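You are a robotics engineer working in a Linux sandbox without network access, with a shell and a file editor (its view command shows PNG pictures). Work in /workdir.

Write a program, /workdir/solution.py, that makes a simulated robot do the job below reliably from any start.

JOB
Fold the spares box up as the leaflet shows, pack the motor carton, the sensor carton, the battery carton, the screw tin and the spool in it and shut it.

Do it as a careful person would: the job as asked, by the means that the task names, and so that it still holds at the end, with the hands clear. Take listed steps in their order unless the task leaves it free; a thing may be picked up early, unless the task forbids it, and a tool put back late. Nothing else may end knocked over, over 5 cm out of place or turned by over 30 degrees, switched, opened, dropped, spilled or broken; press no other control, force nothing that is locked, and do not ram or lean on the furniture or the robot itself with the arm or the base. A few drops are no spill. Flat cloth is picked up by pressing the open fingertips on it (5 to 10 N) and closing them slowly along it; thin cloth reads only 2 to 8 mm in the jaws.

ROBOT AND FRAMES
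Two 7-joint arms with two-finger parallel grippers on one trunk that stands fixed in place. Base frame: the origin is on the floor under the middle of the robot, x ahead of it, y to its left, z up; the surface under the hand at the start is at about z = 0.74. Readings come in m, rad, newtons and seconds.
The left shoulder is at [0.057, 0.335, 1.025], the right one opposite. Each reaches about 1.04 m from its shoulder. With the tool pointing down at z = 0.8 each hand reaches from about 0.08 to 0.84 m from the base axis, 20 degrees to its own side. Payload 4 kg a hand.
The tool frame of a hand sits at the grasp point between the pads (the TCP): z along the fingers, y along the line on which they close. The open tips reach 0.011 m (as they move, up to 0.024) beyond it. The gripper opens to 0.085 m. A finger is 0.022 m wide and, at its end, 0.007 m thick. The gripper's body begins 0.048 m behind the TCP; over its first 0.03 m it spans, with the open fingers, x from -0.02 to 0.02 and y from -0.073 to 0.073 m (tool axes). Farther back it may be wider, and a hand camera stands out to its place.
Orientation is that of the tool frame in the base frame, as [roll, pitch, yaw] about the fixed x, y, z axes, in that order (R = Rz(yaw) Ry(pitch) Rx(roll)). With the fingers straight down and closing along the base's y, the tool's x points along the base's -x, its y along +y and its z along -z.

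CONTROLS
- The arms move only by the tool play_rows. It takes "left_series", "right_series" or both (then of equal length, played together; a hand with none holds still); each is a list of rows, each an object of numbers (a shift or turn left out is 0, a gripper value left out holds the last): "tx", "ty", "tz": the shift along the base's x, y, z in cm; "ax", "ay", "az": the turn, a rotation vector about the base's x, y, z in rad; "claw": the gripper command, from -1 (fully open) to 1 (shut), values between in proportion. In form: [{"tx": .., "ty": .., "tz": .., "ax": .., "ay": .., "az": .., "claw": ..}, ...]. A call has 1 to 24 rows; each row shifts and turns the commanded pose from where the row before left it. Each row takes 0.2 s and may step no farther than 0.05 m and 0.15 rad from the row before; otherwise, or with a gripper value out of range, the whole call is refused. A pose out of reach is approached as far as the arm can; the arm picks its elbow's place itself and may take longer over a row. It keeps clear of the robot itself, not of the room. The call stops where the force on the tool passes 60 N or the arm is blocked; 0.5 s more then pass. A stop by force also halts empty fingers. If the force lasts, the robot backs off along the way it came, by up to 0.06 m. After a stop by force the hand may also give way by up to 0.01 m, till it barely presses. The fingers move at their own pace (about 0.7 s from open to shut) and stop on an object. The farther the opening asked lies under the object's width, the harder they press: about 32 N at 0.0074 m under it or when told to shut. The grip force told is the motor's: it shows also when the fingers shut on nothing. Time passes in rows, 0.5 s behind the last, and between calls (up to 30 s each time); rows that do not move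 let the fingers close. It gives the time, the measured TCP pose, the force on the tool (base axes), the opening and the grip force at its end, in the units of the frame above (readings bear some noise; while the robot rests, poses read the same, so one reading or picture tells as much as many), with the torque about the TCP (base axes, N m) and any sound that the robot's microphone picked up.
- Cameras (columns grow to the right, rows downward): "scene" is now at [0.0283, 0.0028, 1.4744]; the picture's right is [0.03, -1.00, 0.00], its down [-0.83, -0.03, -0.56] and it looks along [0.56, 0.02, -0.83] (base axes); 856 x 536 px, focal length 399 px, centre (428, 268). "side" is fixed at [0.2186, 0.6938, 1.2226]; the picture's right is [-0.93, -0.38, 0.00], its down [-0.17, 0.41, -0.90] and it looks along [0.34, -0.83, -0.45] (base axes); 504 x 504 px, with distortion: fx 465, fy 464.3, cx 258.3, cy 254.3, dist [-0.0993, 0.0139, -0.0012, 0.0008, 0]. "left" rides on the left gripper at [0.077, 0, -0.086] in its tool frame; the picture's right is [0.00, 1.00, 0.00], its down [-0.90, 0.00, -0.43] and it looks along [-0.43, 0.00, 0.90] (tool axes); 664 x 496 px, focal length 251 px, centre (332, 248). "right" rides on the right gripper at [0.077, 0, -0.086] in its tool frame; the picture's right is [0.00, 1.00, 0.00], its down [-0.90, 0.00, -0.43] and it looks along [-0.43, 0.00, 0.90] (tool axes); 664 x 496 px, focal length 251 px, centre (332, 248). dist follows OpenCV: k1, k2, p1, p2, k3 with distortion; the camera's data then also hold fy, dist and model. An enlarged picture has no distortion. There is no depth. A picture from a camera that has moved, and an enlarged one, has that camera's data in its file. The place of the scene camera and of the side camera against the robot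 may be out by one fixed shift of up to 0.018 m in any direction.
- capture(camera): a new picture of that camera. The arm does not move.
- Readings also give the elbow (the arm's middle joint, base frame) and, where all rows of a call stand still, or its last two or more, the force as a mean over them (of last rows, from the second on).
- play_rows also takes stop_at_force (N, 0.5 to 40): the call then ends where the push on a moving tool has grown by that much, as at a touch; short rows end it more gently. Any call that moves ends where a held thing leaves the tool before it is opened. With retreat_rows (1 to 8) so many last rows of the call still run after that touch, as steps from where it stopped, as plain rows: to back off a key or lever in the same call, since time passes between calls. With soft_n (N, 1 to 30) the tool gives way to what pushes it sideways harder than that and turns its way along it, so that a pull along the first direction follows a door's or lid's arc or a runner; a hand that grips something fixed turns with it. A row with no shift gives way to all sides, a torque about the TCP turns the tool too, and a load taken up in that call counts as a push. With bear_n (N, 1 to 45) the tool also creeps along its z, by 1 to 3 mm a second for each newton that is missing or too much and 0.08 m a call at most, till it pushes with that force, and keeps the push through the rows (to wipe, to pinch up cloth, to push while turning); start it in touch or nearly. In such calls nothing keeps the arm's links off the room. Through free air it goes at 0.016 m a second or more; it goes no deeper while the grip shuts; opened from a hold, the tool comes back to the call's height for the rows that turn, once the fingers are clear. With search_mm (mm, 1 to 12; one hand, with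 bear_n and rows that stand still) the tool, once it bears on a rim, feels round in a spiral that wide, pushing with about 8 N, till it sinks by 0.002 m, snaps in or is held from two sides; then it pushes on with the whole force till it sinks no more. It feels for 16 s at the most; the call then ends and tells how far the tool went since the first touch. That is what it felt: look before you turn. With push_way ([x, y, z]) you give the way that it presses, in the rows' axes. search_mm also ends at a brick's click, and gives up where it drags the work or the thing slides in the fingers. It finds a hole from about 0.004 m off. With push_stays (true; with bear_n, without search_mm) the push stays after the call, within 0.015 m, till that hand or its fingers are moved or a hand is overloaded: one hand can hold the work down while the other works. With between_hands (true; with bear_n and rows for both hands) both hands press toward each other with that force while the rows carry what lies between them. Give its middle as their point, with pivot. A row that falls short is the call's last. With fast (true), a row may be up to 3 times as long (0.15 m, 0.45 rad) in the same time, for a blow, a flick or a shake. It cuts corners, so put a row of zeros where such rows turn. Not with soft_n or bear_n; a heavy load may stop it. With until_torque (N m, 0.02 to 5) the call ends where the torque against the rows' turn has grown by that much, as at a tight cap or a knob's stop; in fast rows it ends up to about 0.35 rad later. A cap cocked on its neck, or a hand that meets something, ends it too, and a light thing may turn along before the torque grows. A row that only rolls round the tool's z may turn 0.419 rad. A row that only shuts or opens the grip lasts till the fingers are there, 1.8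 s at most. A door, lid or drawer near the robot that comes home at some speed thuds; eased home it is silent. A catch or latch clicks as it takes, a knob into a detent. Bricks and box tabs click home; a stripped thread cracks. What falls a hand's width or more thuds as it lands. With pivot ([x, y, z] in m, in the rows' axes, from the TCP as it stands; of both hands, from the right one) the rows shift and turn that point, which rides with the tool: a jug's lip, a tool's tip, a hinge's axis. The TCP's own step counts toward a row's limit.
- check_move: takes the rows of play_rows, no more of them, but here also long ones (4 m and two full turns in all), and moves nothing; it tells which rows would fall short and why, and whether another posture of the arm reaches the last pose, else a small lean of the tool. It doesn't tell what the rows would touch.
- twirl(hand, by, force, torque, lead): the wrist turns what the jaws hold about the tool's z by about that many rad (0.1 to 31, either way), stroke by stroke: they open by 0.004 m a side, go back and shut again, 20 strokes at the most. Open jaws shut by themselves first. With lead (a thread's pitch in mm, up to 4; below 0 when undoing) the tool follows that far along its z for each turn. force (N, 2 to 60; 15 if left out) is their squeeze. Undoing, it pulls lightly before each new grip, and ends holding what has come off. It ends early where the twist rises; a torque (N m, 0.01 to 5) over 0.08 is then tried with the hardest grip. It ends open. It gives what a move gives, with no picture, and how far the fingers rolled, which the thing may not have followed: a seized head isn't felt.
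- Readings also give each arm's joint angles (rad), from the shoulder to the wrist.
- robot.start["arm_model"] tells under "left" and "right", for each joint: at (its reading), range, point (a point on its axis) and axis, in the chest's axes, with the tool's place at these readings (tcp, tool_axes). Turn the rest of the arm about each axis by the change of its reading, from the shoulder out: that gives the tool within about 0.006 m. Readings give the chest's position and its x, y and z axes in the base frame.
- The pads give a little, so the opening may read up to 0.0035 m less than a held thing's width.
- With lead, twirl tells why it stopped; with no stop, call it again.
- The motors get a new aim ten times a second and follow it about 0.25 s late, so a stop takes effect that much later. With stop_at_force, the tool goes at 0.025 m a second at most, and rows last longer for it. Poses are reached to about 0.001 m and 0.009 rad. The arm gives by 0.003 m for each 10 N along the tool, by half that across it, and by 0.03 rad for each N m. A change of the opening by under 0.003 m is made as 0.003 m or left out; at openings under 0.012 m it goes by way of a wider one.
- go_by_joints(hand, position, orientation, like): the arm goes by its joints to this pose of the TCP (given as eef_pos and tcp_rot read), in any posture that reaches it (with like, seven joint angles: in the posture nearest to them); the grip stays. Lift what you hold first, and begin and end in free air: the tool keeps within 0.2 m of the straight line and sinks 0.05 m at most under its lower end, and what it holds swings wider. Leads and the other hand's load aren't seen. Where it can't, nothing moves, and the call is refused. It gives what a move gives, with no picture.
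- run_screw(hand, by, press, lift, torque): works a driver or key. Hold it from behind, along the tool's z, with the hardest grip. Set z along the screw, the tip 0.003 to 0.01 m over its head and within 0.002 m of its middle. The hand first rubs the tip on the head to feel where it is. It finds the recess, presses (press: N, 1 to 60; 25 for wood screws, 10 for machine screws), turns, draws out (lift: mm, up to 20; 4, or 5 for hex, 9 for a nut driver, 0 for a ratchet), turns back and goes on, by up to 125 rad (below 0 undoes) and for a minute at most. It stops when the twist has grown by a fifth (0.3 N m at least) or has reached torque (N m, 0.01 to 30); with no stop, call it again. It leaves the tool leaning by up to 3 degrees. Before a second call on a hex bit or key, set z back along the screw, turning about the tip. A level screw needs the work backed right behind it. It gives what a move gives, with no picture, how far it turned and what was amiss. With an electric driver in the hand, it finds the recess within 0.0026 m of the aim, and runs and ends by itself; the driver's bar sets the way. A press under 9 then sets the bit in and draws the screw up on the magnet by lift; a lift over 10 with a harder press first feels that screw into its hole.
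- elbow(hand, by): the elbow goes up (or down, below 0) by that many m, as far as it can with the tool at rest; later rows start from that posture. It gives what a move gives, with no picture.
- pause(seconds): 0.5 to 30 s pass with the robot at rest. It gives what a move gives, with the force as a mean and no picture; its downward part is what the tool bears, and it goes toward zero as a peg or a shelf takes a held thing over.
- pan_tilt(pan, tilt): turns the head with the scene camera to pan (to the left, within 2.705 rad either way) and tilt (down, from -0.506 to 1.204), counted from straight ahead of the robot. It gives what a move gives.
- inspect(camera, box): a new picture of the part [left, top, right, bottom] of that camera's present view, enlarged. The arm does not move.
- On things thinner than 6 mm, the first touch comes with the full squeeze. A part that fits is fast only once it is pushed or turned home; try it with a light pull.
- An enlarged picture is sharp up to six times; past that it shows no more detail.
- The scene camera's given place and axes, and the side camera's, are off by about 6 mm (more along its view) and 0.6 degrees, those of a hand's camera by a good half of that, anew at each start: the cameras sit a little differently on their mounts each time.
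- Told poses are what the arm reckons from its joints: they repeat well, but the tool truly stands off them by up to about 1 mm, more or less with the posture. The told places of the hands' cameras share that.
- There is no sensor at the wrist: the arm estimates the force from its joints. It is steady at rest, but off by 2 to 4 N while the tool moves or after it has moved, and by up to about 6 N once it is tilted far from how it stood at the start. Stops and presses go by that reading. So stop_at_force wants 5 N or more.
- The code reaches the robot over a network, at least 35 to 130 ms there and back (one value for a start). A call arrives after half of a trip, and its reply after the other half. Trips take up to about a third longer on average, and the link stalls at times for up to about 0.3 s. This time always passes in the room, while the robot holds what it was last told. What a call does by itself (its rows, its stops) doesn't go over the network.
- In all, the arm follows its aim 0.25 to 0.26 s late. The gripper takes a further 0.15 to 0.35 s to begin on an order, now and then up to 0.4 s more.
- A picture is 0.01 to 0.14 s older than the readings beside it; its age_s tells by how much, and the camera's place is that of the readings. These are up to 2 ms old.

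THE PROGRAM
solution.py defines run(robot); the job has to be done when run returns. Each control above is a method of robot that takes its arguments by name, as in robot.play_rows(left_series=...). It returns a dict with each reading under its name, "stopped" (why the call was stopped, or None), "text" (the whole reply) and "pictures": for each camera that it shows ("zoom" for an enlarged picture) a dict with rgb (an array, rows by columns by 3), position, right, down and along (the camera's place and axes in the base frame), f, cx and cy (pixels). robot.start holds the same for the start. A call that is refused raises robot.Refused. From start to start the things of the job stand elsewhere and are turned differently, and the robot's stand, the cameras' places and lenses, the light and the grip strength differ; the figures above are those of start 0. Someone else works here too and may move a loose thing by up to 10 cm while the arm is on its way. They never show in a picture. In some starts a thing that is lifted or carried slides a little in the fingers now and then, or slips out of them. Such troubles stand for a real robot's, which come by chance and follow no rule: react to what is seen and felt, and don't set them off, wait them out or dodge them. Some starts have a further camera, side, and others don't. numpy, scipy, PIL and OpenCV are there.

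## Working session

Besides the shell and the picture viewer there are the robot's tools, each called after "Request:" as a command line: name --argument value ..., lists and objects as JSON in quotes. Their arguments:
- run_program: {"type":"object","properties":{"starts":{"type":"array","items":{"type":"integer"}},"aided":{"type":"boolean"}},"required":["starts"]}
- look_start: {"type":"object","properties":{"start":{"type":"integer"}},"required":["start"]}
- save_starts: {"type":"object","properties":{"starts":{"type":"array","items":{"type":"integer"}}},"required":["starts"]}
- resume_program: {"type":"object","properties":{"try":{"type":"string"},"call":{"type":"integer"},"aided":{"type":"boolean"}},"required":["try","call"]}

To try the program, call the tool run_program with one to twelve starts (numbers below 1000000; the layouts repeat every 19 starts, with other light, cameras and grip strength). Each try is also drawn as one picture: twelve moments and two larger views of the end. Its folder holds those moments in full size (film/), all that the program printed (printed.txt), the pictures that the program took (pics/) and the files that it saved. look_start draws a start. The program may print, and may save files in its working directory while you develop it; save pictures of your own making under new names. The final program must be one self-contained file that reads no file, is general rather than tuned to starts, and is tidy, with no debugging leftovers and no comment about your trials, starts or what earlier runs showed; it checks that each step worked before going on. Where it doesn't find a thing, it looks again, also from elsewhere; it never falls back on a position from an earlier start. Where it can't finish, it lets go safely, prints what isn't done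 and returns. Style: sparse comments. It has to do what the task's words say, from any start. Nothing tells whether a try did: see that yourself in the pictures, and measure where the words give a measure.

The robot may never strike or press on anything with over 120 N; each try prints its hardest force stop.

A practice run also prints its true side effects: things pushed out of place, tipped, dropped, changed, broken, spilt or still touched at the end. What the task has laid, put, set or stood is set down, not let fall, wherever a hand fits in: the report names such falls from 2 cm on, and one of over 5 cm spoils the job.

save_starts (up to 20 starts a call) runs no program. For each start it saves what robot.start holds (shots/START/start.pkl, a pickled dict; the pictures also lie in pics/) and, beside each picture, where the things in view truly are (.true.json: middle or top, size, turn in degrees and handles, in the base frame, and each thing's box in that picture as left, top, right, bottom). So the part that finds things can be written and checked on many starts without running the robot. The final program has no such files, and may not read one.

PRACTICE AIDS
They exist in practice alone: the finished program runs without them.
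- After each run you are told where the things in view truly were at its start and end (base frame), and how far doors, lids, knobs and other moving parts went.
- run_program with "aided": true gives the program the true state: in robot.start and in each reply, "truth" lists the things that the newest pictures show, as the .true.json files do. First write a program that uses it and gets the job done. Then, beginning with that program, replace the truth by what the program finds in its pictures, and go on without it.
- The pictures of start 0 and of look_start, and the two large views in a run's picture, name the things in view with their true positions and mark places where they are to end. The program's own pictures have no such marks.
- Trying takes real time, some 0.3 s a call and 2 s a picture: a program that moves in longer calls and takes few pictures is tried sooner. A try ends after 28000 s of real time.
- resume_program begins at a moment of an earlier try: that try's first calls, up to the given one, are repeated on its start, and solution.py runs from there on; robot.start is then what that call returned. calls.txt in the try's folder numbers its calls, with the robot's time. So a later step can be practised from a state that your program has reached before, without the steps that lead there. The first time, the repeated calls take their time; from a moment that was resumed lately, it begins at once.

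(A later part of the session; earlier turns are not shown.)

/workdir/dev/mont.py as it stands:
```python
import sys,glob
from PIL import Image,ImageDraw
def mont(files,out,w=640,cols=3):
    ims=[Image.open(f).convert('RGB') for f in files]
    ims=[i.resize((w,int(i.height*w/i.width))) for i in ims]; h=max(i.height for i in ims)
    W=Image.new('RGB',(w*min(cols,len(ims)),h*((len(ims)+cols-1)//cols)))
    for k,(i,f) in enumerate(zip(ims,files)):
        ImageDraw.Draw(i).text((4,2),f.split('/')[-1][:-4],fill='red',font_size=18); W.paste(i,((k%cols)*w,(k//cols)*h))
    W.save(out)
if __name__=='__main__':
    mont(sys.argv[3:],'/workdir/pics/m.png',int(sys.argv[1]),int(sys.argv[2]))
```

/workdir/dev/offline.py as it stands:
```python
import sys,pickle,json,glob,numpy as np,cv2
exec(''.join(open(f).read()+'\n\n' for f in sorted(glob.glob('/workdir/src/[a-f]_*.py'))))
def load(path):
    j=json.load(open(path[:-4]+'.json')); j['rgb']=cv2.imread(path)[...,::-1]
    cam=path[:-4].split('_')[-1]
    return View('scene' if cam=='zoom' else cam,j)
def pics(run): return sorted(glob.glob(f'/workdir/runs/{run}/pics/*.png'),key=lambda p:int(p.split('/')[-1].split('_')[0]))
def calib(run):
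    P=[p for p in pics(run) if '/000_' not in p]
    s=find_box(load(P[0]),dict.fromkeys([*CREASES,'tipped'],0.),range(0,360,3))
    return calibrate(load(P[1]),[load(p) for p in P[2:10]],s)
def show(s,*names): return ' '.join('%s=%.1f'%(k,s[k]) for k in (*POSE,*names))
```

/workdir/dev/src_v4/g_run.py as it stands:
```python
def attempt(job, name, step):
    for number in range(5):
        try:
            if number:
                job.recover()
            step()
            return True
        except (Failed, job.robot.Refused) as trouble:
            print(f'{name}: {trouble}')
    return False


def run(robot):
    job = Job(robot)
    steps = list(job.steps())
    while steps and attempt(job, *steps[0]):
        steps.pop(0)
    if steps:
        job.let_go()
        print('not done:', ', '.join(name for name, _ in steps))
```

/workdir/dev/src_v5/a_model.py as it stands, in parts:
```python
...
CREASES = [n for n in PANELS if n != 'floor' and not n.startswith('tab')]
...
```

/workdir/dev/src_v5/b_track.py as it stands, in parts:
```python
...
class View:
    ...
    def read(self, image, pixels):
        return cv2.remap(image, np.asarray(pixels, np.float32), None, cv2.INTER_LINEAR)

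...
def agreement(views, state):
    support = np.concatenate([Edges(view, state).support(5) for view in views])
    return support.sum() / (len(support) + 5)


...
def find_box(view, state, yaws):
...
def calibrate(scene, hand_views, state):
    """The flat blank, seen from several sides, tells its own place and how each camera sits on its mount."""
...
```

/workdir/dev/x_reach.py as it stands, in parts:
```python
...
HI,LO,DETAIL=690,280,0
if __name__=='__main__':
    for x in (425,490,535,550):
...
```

View /workdir/pics/m.png

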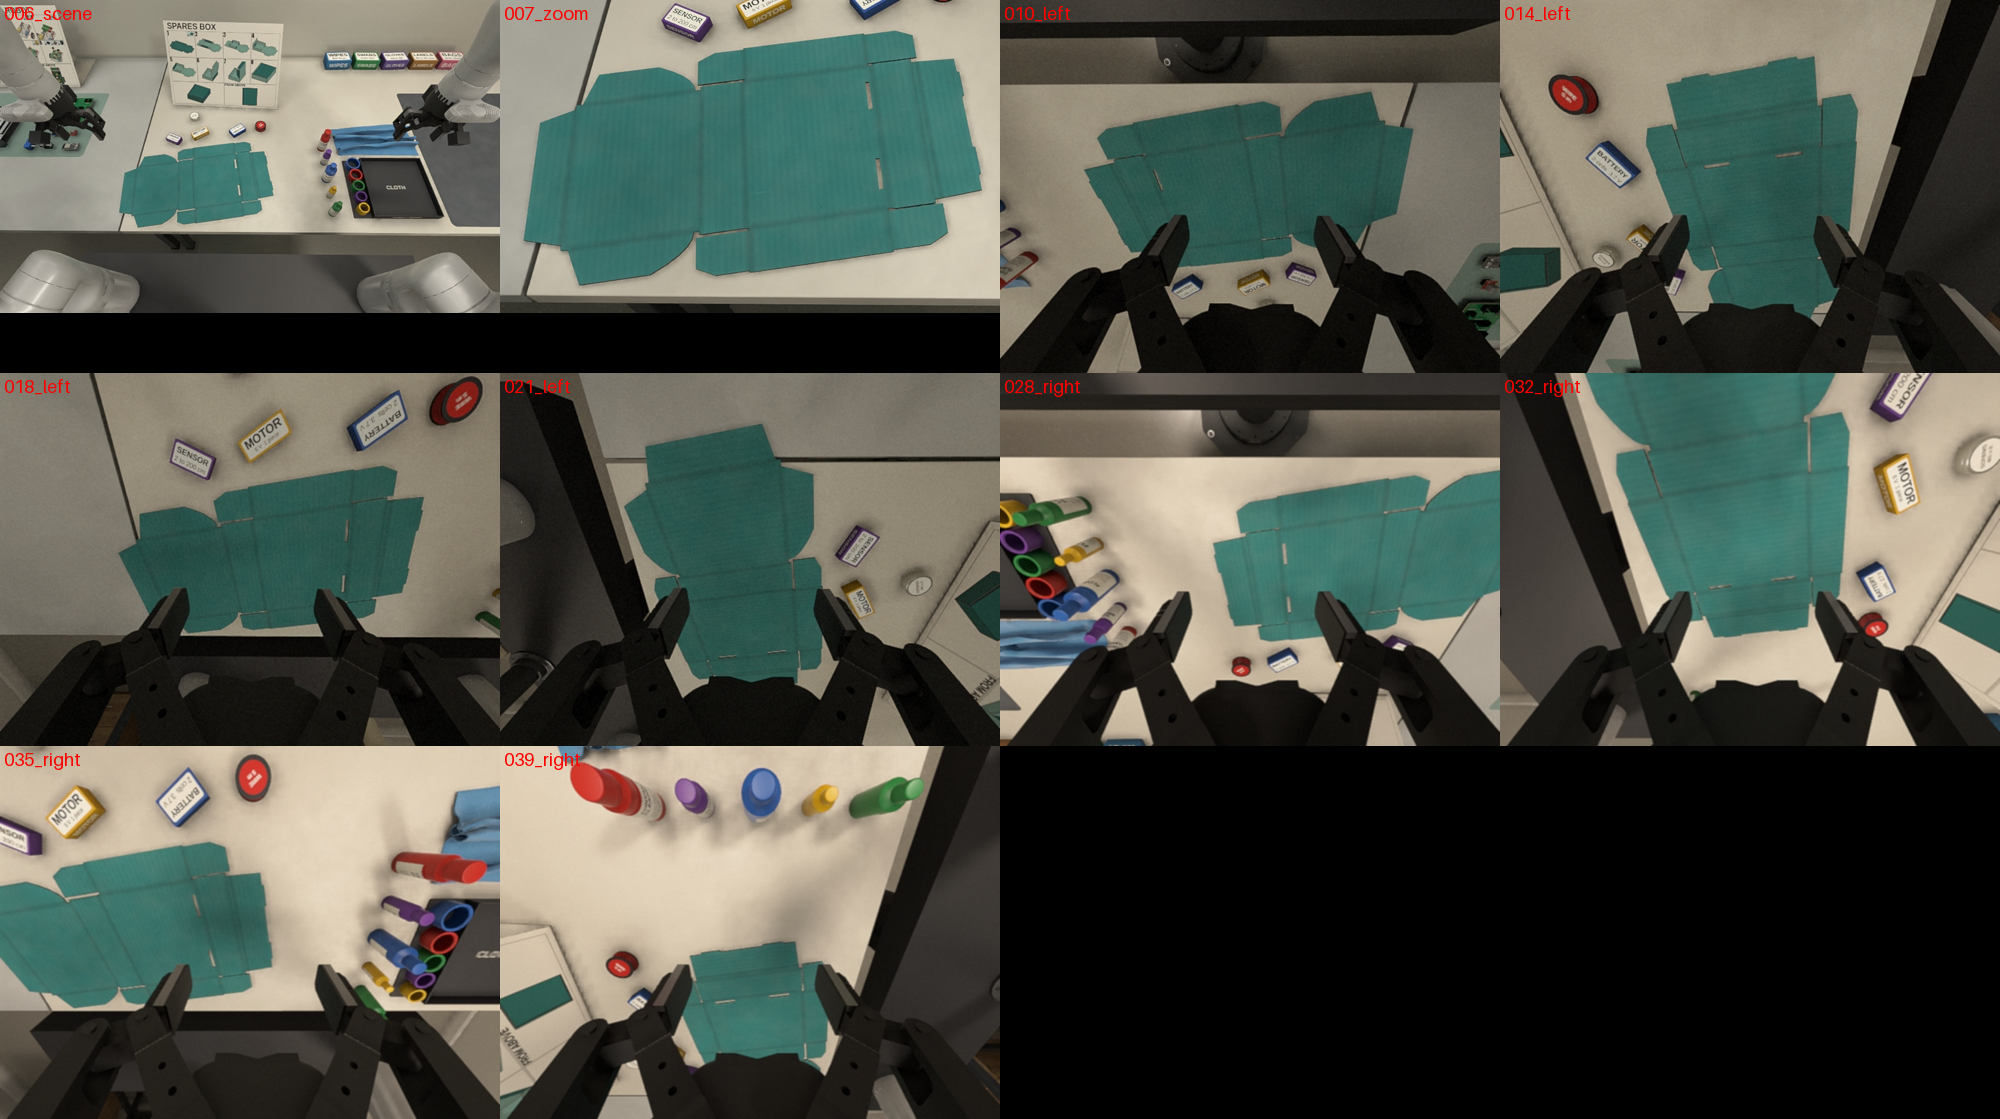

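```bash
cd /workdir; cat > dev/t_agree.py <<'E'
exec(open('/workdir/dev/offline.py').read())
import os
from multiprocessing import Pool
def one(run):
    try:
        P=[p for p in pics(run) if '/000_' not in p]
        s=find_box(load(P[0]),dict.fromkeys([*CREASES,'tipped'],0.),range(0,360,3))
        V=[load(p) for p in P[1:10]]
        s=calibrate(V[0],V[1:],s)
        return '%s %s all=%.2f '%(run,show(s),agreement(V,s))+' '.join('%.2f'%agreement([v],s) for v in V)+' cast '+' '.join(str(V[i].cast.round(2)) for i in (0,1,5))
    except Exception as e: return run+' '+repr(e)
if __name__=='__main__':
    with Pool(4) as p:
        for r in p.imap(one,sys.argv[1:]): print(r,flush=True)
E
nproc; python3 dev/t_agree.py $(ls runs | grep ^084_start)
```

```text
2
084_start342 x=457.1 y=15.6 yaw=161.8 all=0.80 0.98 0.79 0.82 0.81 0.65 0.81 0.79 0.81 0.65 cast [ 0.04  0.02 -0.05] [ 0.05  0.02 -0.07] [ 0.07  0.02 -0.08]
084_start360 x=450.2 y=46.7 yaw=161.6 all=0.83 0.98 0.82 0.85 0.84 0.66 0.86 0.88 0.90 0.61 cast [ 0.01  0.   -0.01] [ 0.01  0.   -0.01] [-0.02  0.    0.02]
084_start381 x=381.7 y=-108.1 yaw=-0.4 all=0.85 0.97 0.87 0.87 0.90 0.61 0.83 0.89 0.85 0.77 cast [ 0.04  0.02 -0.05] [-0.03  0.02  0.01] [ 0.    0.02 -0.02]
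084_start382 x=498.2 y=-49.8 yaw=156.0 all=0.83 0.95 0.84 0.87 0.85 0.63 0.83 0.82 0.85 0.77 cast [ 0.03  0.03 -0.06] [ 0.01  0.02 -0.03] [ 0.05  0.01 -0.06]
084_start383 x=548.5 y=92.5 yaw=192.3 all=0.82 0.97 0.77 0.87 0.92 0.55 0.77 0.90 0.94 0.57 cast [ 0.04  0.04 -0.08] [ 0.01  0.02 -0.03] [ 0.02  0.03 -0.05]
084_start385 x=385.3 y=131.7 yaw=189.0 all=0.83 0.98 0.81 0.84 0.87 0.67 0.86 0.85 0.88 0.58 cast [ 0.03  0.01 -0.04] [ 0.03  0.02 -0.05] [ 0.02  0.01 -0.03]
084_start390 x=506.0 y=61.7 yaw=151.9 all=0.85 0.98 0.84 0.85 0.84 0.72 0.86 0.89 0.89 0.70 cast [ 0.03  0.02 -0.05] [ 0.03  0.02 -0.05] [-0.01  0.02 -0.01]
084_start393 x=404.2 y=-72.3 yaw=202.7 all=0.73 0.98 0.60 0.58 0.56 0.47 0.84 0.81 0.90 0.68 cast [ 0.07  0.02 -0.09] [ 0.1   0.01 -0.11] [ 0.03  0.02 -0.05]
084_start394 x=399.2 y=108.7 yaw=8.8 all=0.63 0.95 0.77 0.57 0.79 0.62 0.51 0.54 0.53 0.23 cast [ 0.06  0.02 -0.08] [ 0.08  0.02 -0.1 ] [ 0.09  0.02 -0.1 ]
084_start395 x=414.4 y=97.0 yaw=158.0 all=0.84 0.97 0.85 0.83 0.84 0.70 0.85 0.88 0.87 0.66 cast [-0.    0.02 -0.01] [-0.04  0.01  0.02] [ 0.06  0.   -0.06]
084_start396 x=372.5 y=-38.0 yaw=192.1 all=0.85 0.97 0.83 0.89 0.89 0.65 0.85 0.86 0.88 0.69 cast [-0.06  0.01  0.04] [ 0.02  0.01 -0.03] [ 0.05 -0.01 -0.04]
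084_start397 x=434.3 y=64.3 yaw=11.4 all=0.85 0.96 0.83 0.83 0.86 0.82 0.86 0.87 0.89 0.60 cast [ 0.03  0.01 -0.04] [ 0.01  0.01 -0.02] [-0.02  0.02 -0.  ]
```

```bash
cd /workdir; cp -r src dev/src_v5b 2>/dev/null; cat > dev/t_teal.py <<'E'
exec(open('/workdir/dev/offline.py').read())
for run in sys.argv[1:]:
    P=[p for p in pics(run) if '/000_' not in p]
    out=[]
    for p in (P[1],P[4],P[8]):
        v=load(p); soft=cv2.GaussianBlur(v.rgb,(0,0),2)
        m=(soft[...,1]>1.35*soft[...,0]+5)&(soft[...,2]>1.2*soft[...,0]+5)&(soft[...,2]<1.25*soft[...,1])
        m=cv2.erode(m.astype(np.uint8),np.ones((7,7)))>0
        c=np.median(soft[m],0); 
        def t(c):
            l=min(c[1],c[2]); return (l-c[0]-max(0,abs(c[1]-c[2])-.2*l))/(.22*l+4)
        b=(c+15)*np.exp(-v.cast)-15
        out.append('%s %.2f -> %s %.2f'%(c.round().astype(int),t(c),b.round().astype(int),t(b)))
    print(run,' | '.join(out))
E
python3 dev/t_teal.py $(ls runs | grep ^084_start)
P=runs/084_start385/pics; python3 dev/mont.py 660 3 $P/388_zoom.png $P/391_left.png $P/399_zoom.png $P/401_zoom.png $P/404_left.png $P/406_zoom.png $P/410_zoom.png $P/413_left.png $P/455_left.png
```

```text
084_start342 [ 58 117 114] 1.91 -> [ 56 115 121] 2.02 | [ 62 122 115] 1.83 -> [ 58 119 124] 2.02 | [ 74 141 132] 1.74 -> [ 69 138 144] 2.01
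084_start360 [ 61 125 131] 2.03 -> [ 61 125 132] 2.04 | [ 71 144 148] 2.05 -> [ 70 143 150] 2.06 | [ 63 134 142] 2.10 -> [ 65 133 139] 2.05
084_start381 [ 58 117 115] 1.94 -> [ 55 115 122] 2.03 | [ 63 137 141] 2.17 -> [ 66 133 139] 2.03 | [ 65 134 136] 2.08 -> [ 65 132 138] 2.04
084_start382 [ 53 109 104] 1.90 -> [ 51 106 112] 2.02 | [ 49 105 105] 2.06 -> [ 49 103 108] 2.03 | [ 73 143 138] 1.90 -> [ 69 141 148] 2.05
084_start383 [ 64 130 120] 1.85 -> [ 60 125 131] 2.06 | [ 59 124 121] 2.04 -> [ 58 121 126] 2.06 | [ 69 143 137] 2.00 -> [ 68 138 144] 2.05
084_start385 [ 62 125 124] 1.99 -> [ 60 123 129] 2.04 | [ 61 123 119] 1.92 -> [ 58 121 126] 2.03 | [ 68 136 134] 1.97 -> [ 66 134 140] 2.04
084_start390 [ 57 115 113] 1.95 -> [ 54 113 119] 2.03 | [ 69 139 135] 1.96 -> [ 66 136 142] 2.06 | [ 64 134 135] 2.09 -> [ 64 131 137] 2.04
084_start393 [ 62 120 112] 1.75 -> [ 57 118 124] 2.04 | [ 70 127 117] 1.58 -> [ 63 127 129] 2.01 | [ 68 134 128] 1.86 -> [ 66 131 136] 1.99
084_start394 [ 59 116 108] 1.77 -> [ 55 113 118] 2.02 | [43 85 76] 1.62 -> [38 82 86] 1.99 | [ 60 113 104] 1.61 -> [ 54 111 116] 2.00
084_start395 [ 65 139 142] 2.15 -> [ 65 137 144] 2.10 | [ 70 151 157] 2.17 -> [ 71 150 156] 2.14 | [ 66 130 127] 1.91 -> [ 62 130 136] 2.09
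084_start396 [ 56 126 138] 2.21 -> [ 60 124 131] 2.04 | [ 57 114 116] 1.97 -> [ 55 113 120] 2.02 | [ 56 109 110] 1.90 -> [ 52 110 117] 2.05
084_start397 [ 56 113 113] 1.97 -> [ 54 112 118] 2.03 | [ 61 125 126] 2.02 -> [ 60 124 130] 2.05 | [ 55 118 122] 2.10 -> [ 56 116 121] 2.02
```

View /workdir/pics/m.png

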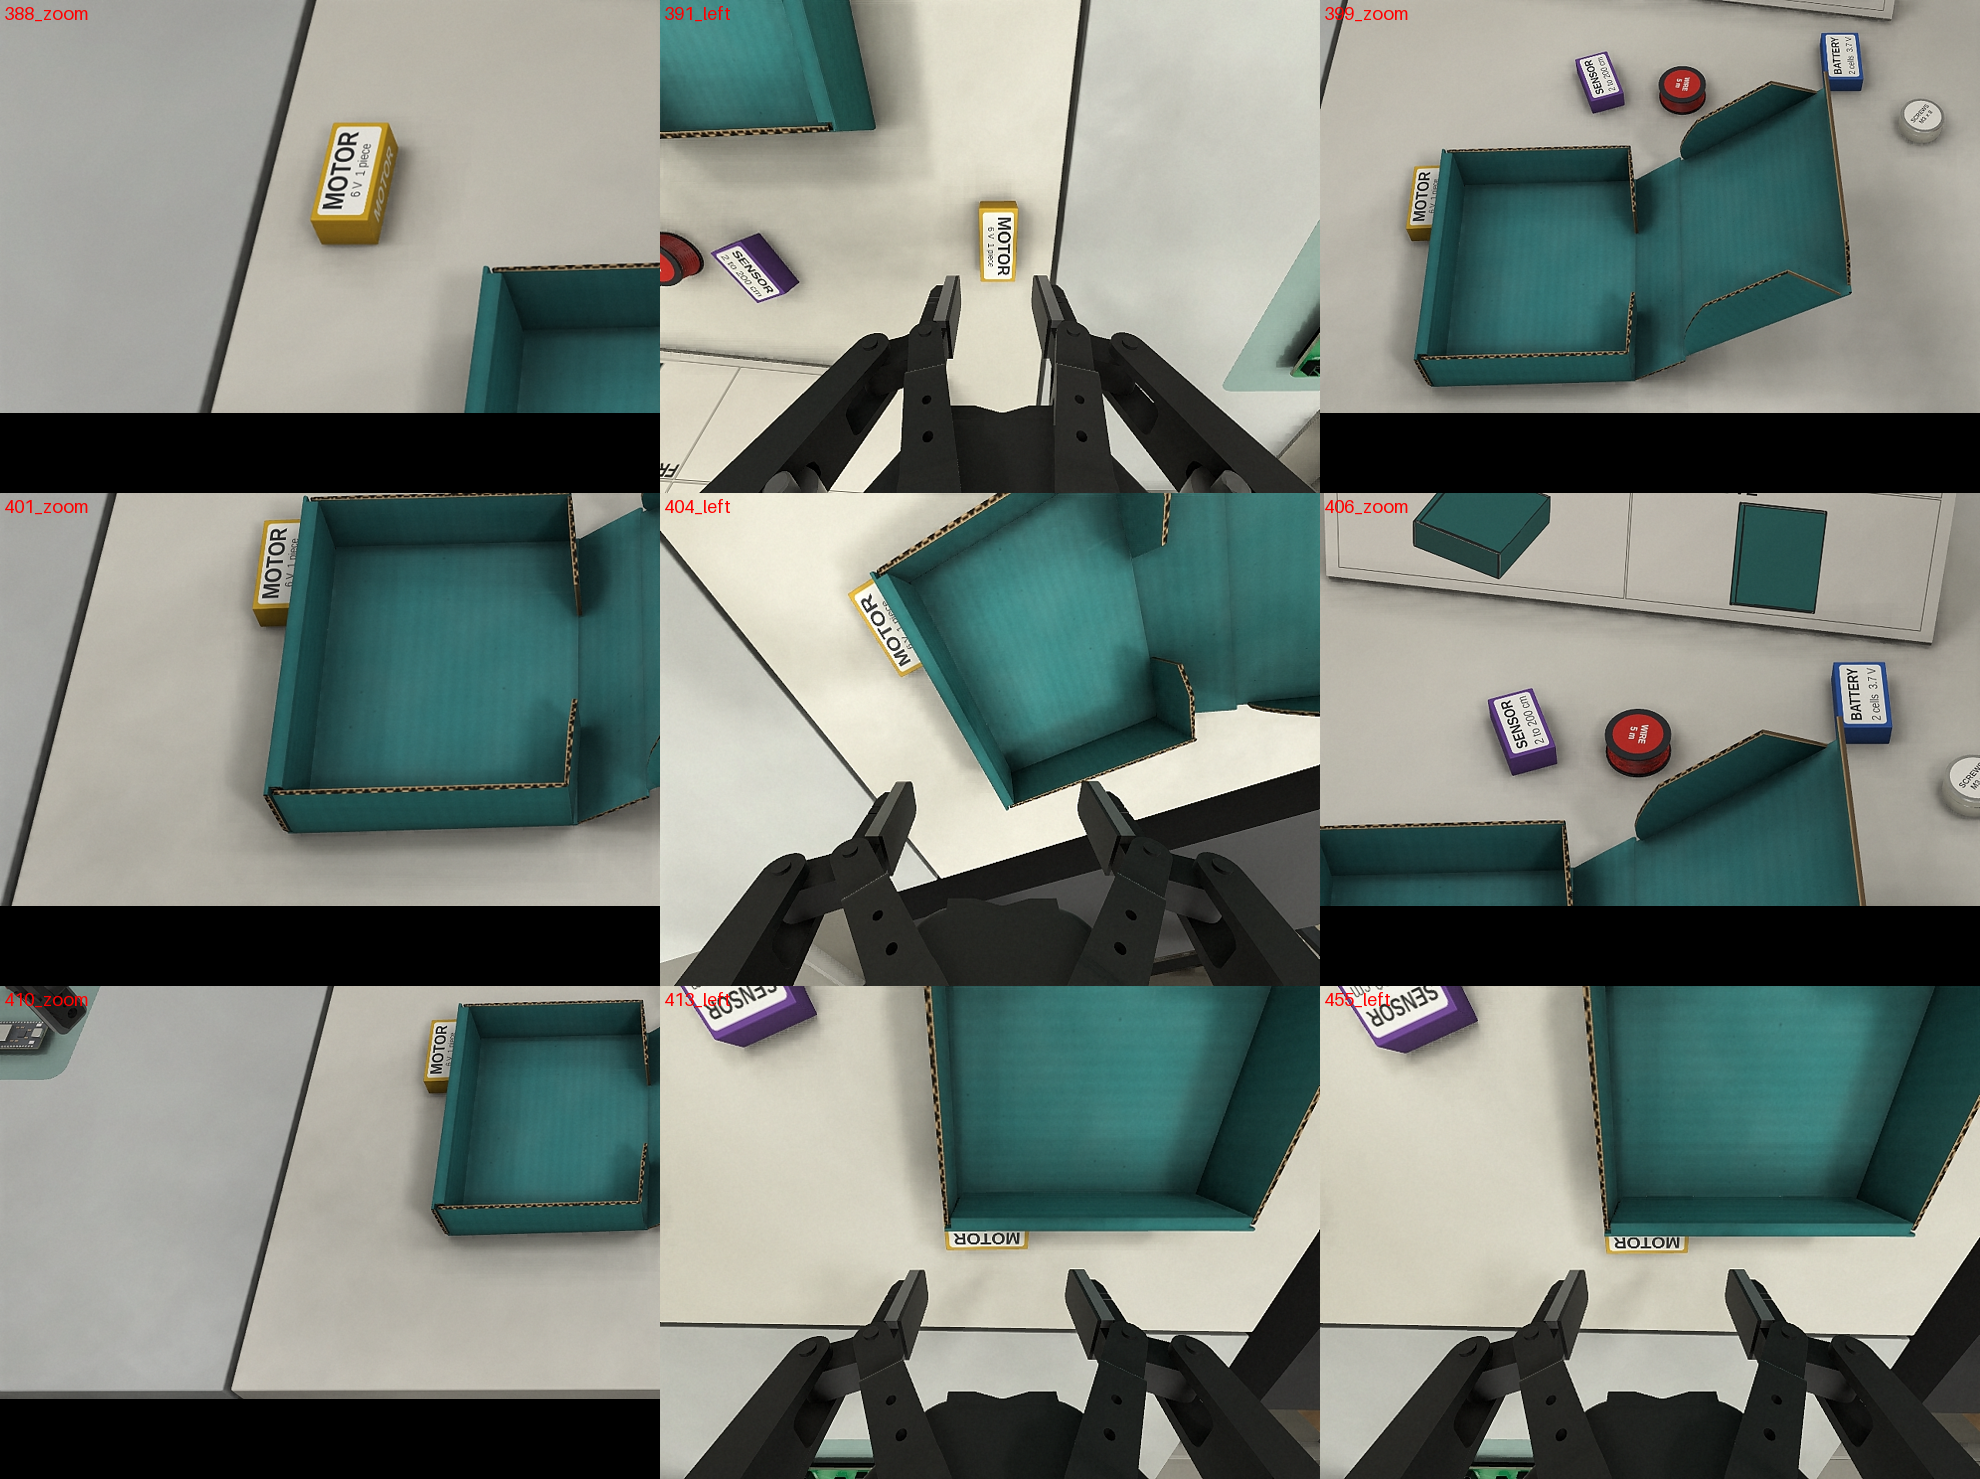

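```bash
cd /workdir; cat src/f_job.py src/g_run.py
```

```text
# ---------------------------------------------------------------- the job

def on_face(angle, along, off=CARD):
    """Outward distance from the crease, and height, of a point on the outer face of a panel raised by that angle."""
    return along * cos(angle) + off * sin(angle), CARD + along * sin(angle) - off * cos(angle)


def between(start, goal, share):
    return {**start, **{k: start[k] + share * (goal[k] - start[k]) for k in POSE}}


def within(flat, x0, x1, y0, y1):
    return (flat[..., 0] > x0) & (flat[..., 0] < x1) & (flat[..., 1] > y0) & (flat[..., 1] < y1)


class Job(Cell):

    # ---- making room

    def in_the_way(self, goal, points):
        """Which points lie where the blank slides to its goal, or where the fingers work there."""
        flat = in_box(goal, points)
        needed = within(flat, -185, 0, -62, -8) | within(flat, -172, 0, 185, 245) | within(flat, -45, 45, -265, 360)
        for share in np.linspace(0, 1, 7):
            needed |= blank_distance(between(self.state, goal, share), points) < (8 if share else 2)
        return needed

    def working_pose(self):
        yaw = self.state['yaw'] - wrap(self.state['yaw'], 180)
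        taken, options = GRID[self.table.taken][::3], []
        for shift in range(-160, 161, 10):
            goal = {**self.state, 'x': max(self.table.edge + 170, 425), 'y': (60 + shift) * self.F.side, 'yaw': yaw}
            flat = in_box(goal, taken)
            crowded = within(flat, -165, 165, -200, 330) | within(flat, -65, 65, -310, 400)
            seams = (goal['y'] - self.table.seams) * self.F.side
            on_seam = ((abs(seams + 180) < 22) | (abs(seams - 310) < 20)).any()
            moves = sum(self.in_the_way(goal, s.points()).any() for s in self.spares)
            stretch = max(0, np.hypot(goal['x'] - 60, 335 + abs(35 + shift)) - 620)
            options.append((abs(shift) + 5 * crowded.sum() + 60 * on_seam + 25 * moves + 3 * stretch, goal))
        return min(options, key=lambda o: o[0])[1]

    def set_aside(self):
        """Lays the held spare on a free spot, lengthwise, so that it is easy to take again."""
        spare, hand, _, _, width, handy = self.arms.grasp
        blocked = self.table.taken | ~self.table.top | self.in_the_way(self.goal, GRID)
        others = [s.points() for s in self.spares if s is not spare]
        blocked |= silhouette(self.overview, box_shapes(self.state) + others)
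        room = np.minimum(free_distance(blocked), 60 if handy else 80)
        room -= 10 * (abs(GRID[0, :, 1, None] - self.table.seams) < 35).any(1)
        span = norm((GRID - hand.shoulder)[..., :2])
        score = room - norm(GRID - spare.place) / 40 - 100 * (abs(span - 500) > 180)
        self.put(GRID[np.unravel_index(score.argmax(), score.shape)], 0 if width == spare.lie.width else 90)
        self.park(hand)

    def drag(self, goal):
        tipped = self.state['tipped'] = self.state['back'] > 10
        spots = {self.F: (0, 145 if tipped else -15, 4), self.L: (0, 240 if tipped else 200, 4)}
        for hand, spot in spots.items():
            self.feel(hand, hand.pose(self.world(spot), lean(Y * hand.side, 22 if tipped else 10), 0, 0))
        self.arms.move({hand: [hand.aim] * 5 for hand in spots}, bear_n=12, push_way=[0, 0, -1])
        starts = {hand: hand.aim for hand in spots}
        origin, ways = self.world(0 * Z), {hand: [] for hand in spots}
        count = int(max(norm(box_frame(goal)[1] - origin) / 6, abs(goal['yaw'] - self.state['yaw']))) + 2
        for share in np.linspace(0, 1, count):
            state = between(self.state, goal, share)
            twist = turn(Z * (state['yaw'] - self.state['yaw']))
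            for hand, start in starts.items():
                tips = box_frame(state)[1] + twist @ (start.place + reach(0) * start.axes[:, 2] - origin)
                ways[hand].append(Pose(tips - reach(0) * start.axes[:, 2], start.axes, 0))
        for hand, way in ways.items():
            way.append(way[-1]._replace(place=way[-1].place + 6 * unit(way[-1].place - way[0].place)))
        self.arms.move(ways, bear_n=12, push_way=[0, 0, -1])
        self.arms.move({hand: [hand.shifted(30 * Z)] for hand in spots})
        self.state = between(self.state, goal, .6)
        self.track()

    def make_room(self):
        """Slides the box square in front of the robot, and sets aside the spares that lie too near."""
        self.track()
        self.find(self.spares)
        self.goal = self.goal or self.working_pose()
        limits = (10, 25, 20) if self.state['back'] > 10 else (5, 10, 2)
        for attempt in range(8):
            slack = 1 + attempt / 6 if attempt else 2
            placed = all(abs(self.state[k] - self.goal[k]) < limit * slack for k, limit in zip(POSE, limits))
            if placed and attempt:
                self.park()
            for spare in self.spares if placed or not attempt else ():
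                if self.in_the_way(self.state if placed else self.goal, spare.points()).any():
                    self.pick(spare)
                    self.set_aside()
            if placed:
                return
            self.drag(between(self.state, self.goal, 1.4 if attempt else 1.1))
        raise Failed('the box does not slide into place')

    # ---- folding

    def hold(self, hand, spot, force, preload=0 * X, angle=30):
        """Presses the box to the table, and braces against the other hand's push."""
        z = lean(Y if hand is self.L else -Y, angle)
        if abs(spot[0]) > 65:
            self.travel(hand, self.pose(hand, (.8 * spot[0], spot[1], 30), z, 0, 0))
        self.feel(hand, self.pose(hand, (*spot[:2], 5), z, 0, 0))
        hand.bear(force, box_frame(self.state)[0] @ preload)
        self.track(at_work=True)

    def nose(self, hand, root, out, swing):
        """Poses of the open hand that put its outer pad's end at a distance out from the root and at a height."""
        return lambda s, h, angle=3: self.pose(hand, root + out * s + Z * h, lean(out, angle), swing, OPEN, out)

    def lift_edge(self, hand, nose, length, push):
        """The pad's friction lifts the edge of a panel that lies flat on the table."""
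        table = self.feel(hand, nose(length + 8, 0))
        way = [nose(length - 1 - push * k, table - 1) for k in (0, .5, 1)]
        way += [nose((length - push + 1) * cos(a) - 2, table + 1 + (length - 7) * sin(a))
                for a in (5, 12, 20, 28, 36, 44, 52)]
        hand.go(way)
        self.arms.wait(2)
        hand.go([nose(length + 12, length - 10)])

    def crease(self, name, along, length, fold, least):
        """Bends a panel well past the angle at which it is to rest, for the card springs back."""
        panel = PANELS[name]
        out, on_floor = panel.outward, panel.parent == 'floor'
        hand, holder = (self.F, self.L) if on_floor else (self.L, self.F)
        nose = self.nose(hand, (panel.hinge + along) * [1, 1, 0], out, 0 if name == 'flap' else 270)
        self.make_room()
        if self.state[name] > least + 4:
            return
        ears = [n for n, p in PANELS.items() if p.parent == name]
        self.unsure = {name: (0, 110), **dict.fromkeys(ears, (-16, 0))}
        self.state['tipped'] = not on_floor
        self.hold(holder, (0, 45) if on_floor else (-along[0], 145), 36, 6 * out, 30 if on_floor else 22)
        if self.state[name] < 14:
            self.lift_edge(hand, nose, length, 14 if on_floor else 11)
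            self.track({name: (0, 36)}, at_work=True)
            if self.state[name] < 10:
                raise Failed(f'the {name} did not lift')
        else:
            self.travel(hand, nose(length + 12, length))
        start, radius = max(self.state[name], 18), .7 * length
        way = [nose(length * cos(a), max(4, length * sin(a) + CARD + radius - length))
               for a in np.linspace(min(start, 80), 85, 7)]
        arc = [nose(*on_face(a, radius)) for a in np.linspace(95, fold, 8)]
        hand.go([nose(length + 12, max(4, length * sin(start) - 12))] + way + arc, 12)
        self.arms.wait(10)
        hand.go(arc[::-2] + [nose(length - 5, radius), nose(length, 100)], 15)
        self.state.update(dict.fromkeys(ears, -6))
        holder.rise(20)
        self.park()
        self.track(self.unsure)
        if self.state[name] < least:
            raise Failed(f'the {name} rests at {self.state[name]:.0f} degrees')

    def fold_ear(self, name):
        """The half-open fingers push the ear round and then slide over it and its wall."""
        hand, holder = (self.F, self.L) if name.startswith('front') else (self.L, self.F)
        out, along, near = X * SIGNS[name[-1]], PANELS[name].outward, name[-1] == '+'
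        self.make_room()
        self.unsure = {PANELS[name].parent: (76, 92), name: (-20, 110)}
        self.hold(holder, 79 * out - 16 * along, 20, angle=12)

        def fork(a, b, width=32):
            z = unit(lean(-out, 5) - along * np.interp(b, (65, 102), (.45, 0)))
            return self.pose(hand, out * a + along * b + 12 * Z, z, 270, width, -out)

        self.lower(hand, fork(122 + 8 * near, 108, 14), 15)
        hand.go([fork(*p) for p in ((106, 108, 14), (95, 108, 24), (77, 102), (69, 88), (68, 65), (68, 45))], 10)
        self.arms.wait(8)
        hand.go([fork(68, 70), fork(70, 100)], 10)
        hand.rise(80)
        holder.rise(20)
        self.park()
        self.track(self.unsure)
        if self.state[name] < 70:
            raise Failed(f'the {name} rests at {self.state[name]:.0f} degrees')

    def raise_front(self):
        hand = self.F
        nose = self.nose(hand, -END * Y, -Y, 0)
        self.make_room()
        self.unsure = {'front': (0, 70), 'top': (0, 95)}
        self.hold(self.L, (0, 30), 36, -6 * Y)
        if self.state['front'] + self.state['top'] < 12:
            self.lift_edge(hand, self.nose(hand, -(END + WALL + 3) * Y, -Y, 0), TOP + INNER - 3, 13)
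            self.track({'top': (0, 56)}, at_work=True)
        way = [nose(113, 40, 45)] + [nose(s, h, 45) for s, h in ((113, 7), (73, 7), (61, 8), (51, 9), (43, 11))]
        way += [nose(*on_face(a, 40), b) for a, b in ((25, 42), (40, 36), (55, 30), (70, 25), (85, 22), (95, 20))]
        hand.go(way[:2])
        hand.go(way[2:], 7)
        self.arms.wait(6)
        hand.go([nose(18, 40, 20), nose(38, 35, 20), nose(58, 40, 20), nose(75, 130, 25)], 15)
        self.track(self.unsure, at_work=True)
        if self.state['front'] < 35:
            raise Failed('the front wall did not rise')

    def press_tabs(self, fork):
        """Hand F holds the inner wall against the front wall, and hand L presses their top till the tabs click."""
        F, L = self.F, self.L
        tight = fork(73.2, 16, 0, 0)
        F.go([tight] * 2)
        self.arms.wait(2)
        F.go([fork(56.5, 16, 22, 0)] * 3)
        L.rise(70)
        aside = np.interp(self.state['x'], (480, 540), (-1, -.35))
        L.go(L.route(self.pose(L, (-58, -74, 75), lean((aside, 2, 0), 33), 270, 0), 90), 48)
        L.touch(28)
        L.press(34)
        self.arms.wait(4)
        for light, hard in ((6, 34), (4, 38), (3, 40), (2, 40), (1, 41), (1, 41)):
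            F.go([tight] * 3)
            L.press(light)
            L.press(hard)
            F.go([fork(66, 16, 15, 0)] * 3)
            self.arms.wait(3)
            if self.arms.clicks >= 2 or L.tips()[2] < WALL - 12:
                break
        L.rise(50)

    def lock_front(self):
        """The fingers roll the inner wall over the front wall and down its inside."""
        hand, standing = self.F, self.state['front'] > 82

        def fork(s, h, width, angle):
            return self.pose(hand, (35, -s, h), lean(-Y, angle), 0, width, Y)

        if not standing and self.L.tips()[2] > WALL:
            self.raise_front()
        self.unsure = {'front': (0, 95), 'top': (0, 95)}
        if standing:
            self.lower(hand, fork(60, 16, 26, 0), 50)
        else:
            self.arms.clicks = 0
            self.travel(hand, fork(152, 68, 60, 25))
            over = [(115, 74, 60, 25), (90, 81, 60, 25), (66, 80, 60, 25), (48, 69, 60, 25), (40, 51, 58, 25)]
            down = [(41, 41, 45, 22), (48, 29, 34, 17), (56, 22, 24, 10), (62, 19, 16, 4), (68, 17, 9, 0)]
            if self.state['inner'] > 50:
                over[3:], down[:2] = [(52, 70, 60, 35)], [(52, 62, 42, 35), (52, 46, 36, 28), (53, 32, 30, 17)]
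            hand.go([fork(*k) for k in over], 7)
            for k in down:
                hand.go([fork(*k)] * 2, 7)
            self.state.update(top=32, inner=70)
        try:
            self.press_tabs(fork)
        finally:
            locked = standing or self.arms.clicks >= 2
            if locked:
                self.state.update({n: 89.3 for n in CREASES if n.startswith(('side', 'front'))}, top=89, inner=90)
                del self.unsure['top']
            # Opened wide, for an inner wall that is still loose clings to the finger.
            hand.go([fork(np.interp(w, (26, OPEN), (60, 18)), 16, w, 0) for w in (26, 26, 40, 55, 70, OPEN, OPEN)])
            hand.go([fork(18, 80, OPEN, 0)])
        if not locked:
            raise Failed('the tabs did not click')
        self.park(swing=0)
        self.track(self.unsure)
        if self.state['front'] < 82:
            raise Failed('the front wall did not lock')

    def fold_back(self):
        """The back wall is held flat and the tray is tipped up against it, so that the lid stays on the table."""
        hand = self.F
        nose = self.nose(hand, END * Y, -Y, 0)
        self.make_room()
        self.unsure, self.state['tipped'] = {'back': (0, 60)}, True
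        self.hold(self.L, (0, 108), 36, -6 * Y, 40)
        if self.state['back'] < 14:
            self.lower(hand, nose(166, 10, 10), 50)
            hand.go([nose(*on_face(a, 146, -8), 10) for a in (0, 0, *range(0, 61, 4))], 10)
            self.arms.wait(2)
            hand.go([nose(172, 150, 10)], 15)
            self.track({'back': (0, 40)}, at_work=True)
            if self.state['back'] < 12:
                raise Failed('the tray did not lift')
        start = self.state['back']
        self.travel(hand, nose(*on_face(start, 185, 18), 45))
        arc = [nose(*on_face(a, 137), 45) for a in np.linspace(start + 8, 93, 10)]
        hand.go([nose(*on_face(start, 140, 18), 45)] + arc, 15)
        self.arms.wait(10)
        hand.go([nose(*on_face(a, r), 45) for a, r in ((80, 137), (65, 137), (50, 137), (40, 140), (40, 200))], 20)
        self.state['back'] = 48
        self.L.rise(20)
        self.park(swing=0)
        self.track(self.unsure)
        if self.state['back'] < 35:
            raise Failed(f"the back wall rests at {self.state['back']:.0f} degrees")

    def set_down(self):
        """The tray is taken by its front wall and set on its floor, which lifts the lid."""
        hand, start = self.L, self.state['back']

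        def pinch(angle, width, away=0):
            s, h = on_face(angle, 150, -26 - away)
            return self.pose(hand, (45, END - s, h), lean(Y, angle), 0, 0)._replace(width=width)

        self.unsure = {'back': (25, 60)}
        self.travel(hand, pinch(start, 45, 45))
        hand.go([pinch(start, 45)], 15)
        hand.set_width(5)
        if not hand.holds():
            raise Failed('the front wall is not in the fingers')
        hand.go([pinch(a, 5) for a in np.linspace(start, 3, 8)], 8)
        hand.touch(10, 5)
        hand.set_width(30)
        hand.rise(70)
        self.state['tipped'] = False
        self.park(hand, swing=30)
        self.track(self.unsure)
        if self.state['tipped']:
            raise Failed('the box does not stand on its floor')

    # ---- packing and shutting

    def packed(self, spare):
        return within(in_box(self.state, spare.points()), -SIDE - 2, SIDE + 2, -END, END + 2).all()

    def pack(self, spare):
        self.track(self.unsure)
        if self.state['tipped']:
            self.set_down()
        self.find([spare])
        if self.packed(spare) and not self.plan_grasp(spare):
            return
        self.pick(spare)
        if not self.arms.grasp.handy:
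            self.set_aside()
            self.pick(spare)
        hand, width = self.arms.grasp.hand, self.arms.grasp.hand.aim.width
        swing = wrap(hand.swing_toward(box_frame(self.state)[0][:, 0]))
        if within(in_box(self.state, spare.place), -600, -100, 70, 600):
            beside_lid = self.world([-150, 35, 80])
            self.travel(hand, hand.pose(beside_lid, lean((hand.shoulder - beside_lid) * [1, 1, 0], 15), swing, width))
        self.carry(self.world(spare.slot), swing)
        self.track(at_work=True)
        self.put(self.world(spare.slot), swing)
        self.park(hand)
        if not self.packed(spare):
            raise Failed(f'the {spare.name} is not in the box')

    def check_contents(self):
        self.track(self.unsure)
        self.find(self.spares)
        for spare in self.spares:
            if not self.packed(spare):
                self.pack(spare)

    def shut(self):
        F, L = self.F, self.L
        self.track(self.unsure)
        self.unsure = {'back': (30, 92), 'lid': (0, 95), 'flap': (50, 92)}

        def stop(y, h, angle):
            z = lean(-Y, angle)
            return self.pose(F, np.array([0, y, h]) - 11 * np.cross(X, z), z, 270, OPEN)

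        def fork(s, h, angle, width):
            z = lean(Y, angle)
            return self.pose(L, np.array([0, s, h]) + 3.5 * np.cross(X, z), z, 0, width, -Y)

        def pushing(angle, along, off=4.5):
            s, h = on_face(angle, along, off)
            return fork(END + s, h, 55, 0)

        def on_lid(angle, along, width=OPEN):
            s, h = on_face(90 + angle, along, 4.5)
            return fork(END + s, WALL + h, min(55, np.degrees(np.arccos((2 - s) / 88.5))), width)

        self.lower(F, stop(-90, 38, 35))
        self.track(at_work=True)
        F.go([stop(-78.5, 38, 35)], 7)
        if self.state['lid'] < 20:
            self.travel(L, pushing(35, 215, 20))
            L.go([pushing(35, 170, 15)])
            L.go([pushing(*k) for k in ((50, 168), (62, 163), (75, 155), (85, 145), (95, 135))], 15)
            L.go([on_lid(15, 80, w) for w in np.linspace(0, OPEN, 12)], 15)
            L.go([on_lid(*k) for k in ((28, 75), (40, 72), (50, 72))], 6)
        else:
            self.travel(L, on_lid(50, 72)._replace(place=on_lid(50, 72).place + 110 * box_frame(self.state)[0][:, 1]))
            L.go([on_lid(50, 72)], 8)
        self.state.update(back=85, lid=50)
        L.go([on_lid(60, 74), on_lid(72, 76)], 6)
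        F.go([stop(-100, 40, 30), stop(-110, 84, 25)], 15)
        F.go([stop(y, h, 22) for y, h in ((-90, 84), (-78, 77), (-67, 72), (-56, 70))], 4)
        self.arms.move({L: [on_lid(76, 77), on_lid(80, 79)], F: [stop(-57, 67, 22), stop(-60, 66, 22)]}, 2.5)
        F.go([stop(-75, 68, 22), stop(-100, 68, 25)], 10)
        jammed = L.go([on_lid(85, 81), on_lid(90, 82), on_lid(92, 82)], 3, stop_at_force=14)['stopped']
        self.arms.wait(1 if jammed else 10)
        L.go([L.shifted(box_frame(self.state)[0] @ [0, 3, 10])], 4)
        L.rise(70)
        self.state.update(back=88, lid=92, flap=88)
        self.park(swing=0)
        self.arms.wait(5)
        self.track(self.unsure)
        if self.state['back'] + self.state['lid'] < 174:
            raise Failed('the lid did not stay shut')

    def steps(self):
        yield 'find the blank and the spares', self.survey
        yield 'make room', self.make_room
        for s, where in zip('-+', ('far', 'near')):
            yield f'fold the {where} side wall', partial(self.crease, 'side' + s, -35 * Y, WALL, 154, 76)
        for name in ('front ear', 'back ear'):
            for s, where in zip('-+', ('far', 'near')):
                yield f'fold the {where} {name}', partial(self.fold_ear, name + s)
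        yield 'raise the front wall', self.raise_front
        yield 'lock the front wall', self.lock_front
        yield 'fold the back wall', self.fold_back
        yield 'fold the flap', partial(self.crease, 'flap', 25 * X, FLAP, 105, 48)
        for s, where in zip('+-', ('near', 'far')):
            yield f'fold the {where} wing', partial(self.crease, 'wing' + s, 222 * Y, WING, 172, 92)
        for spare in self.spares:
            yield f'pack the {spare.name}', partial(self.pack, spare)
        yield 'check the contents', self.check_contents
        yield 'shut the lid', self.shut
def attempt(job, name, step):
    for number in range(7):
        try:
            if number:
                job.recover()
            step()
            return True
        except (Failed, job.robot.Refused) as trouble:
            print(f'{name}: {trouble}')
    return False


def run(robot):
    job = Job(robot)
    steps = list(job.steps())
    while steps and attempt(job, *steps[0]):
        steps.pop(0)
    if steps:
        job.let_go()
        print('not done:', ', '.join(name for name, _ in steps))
```

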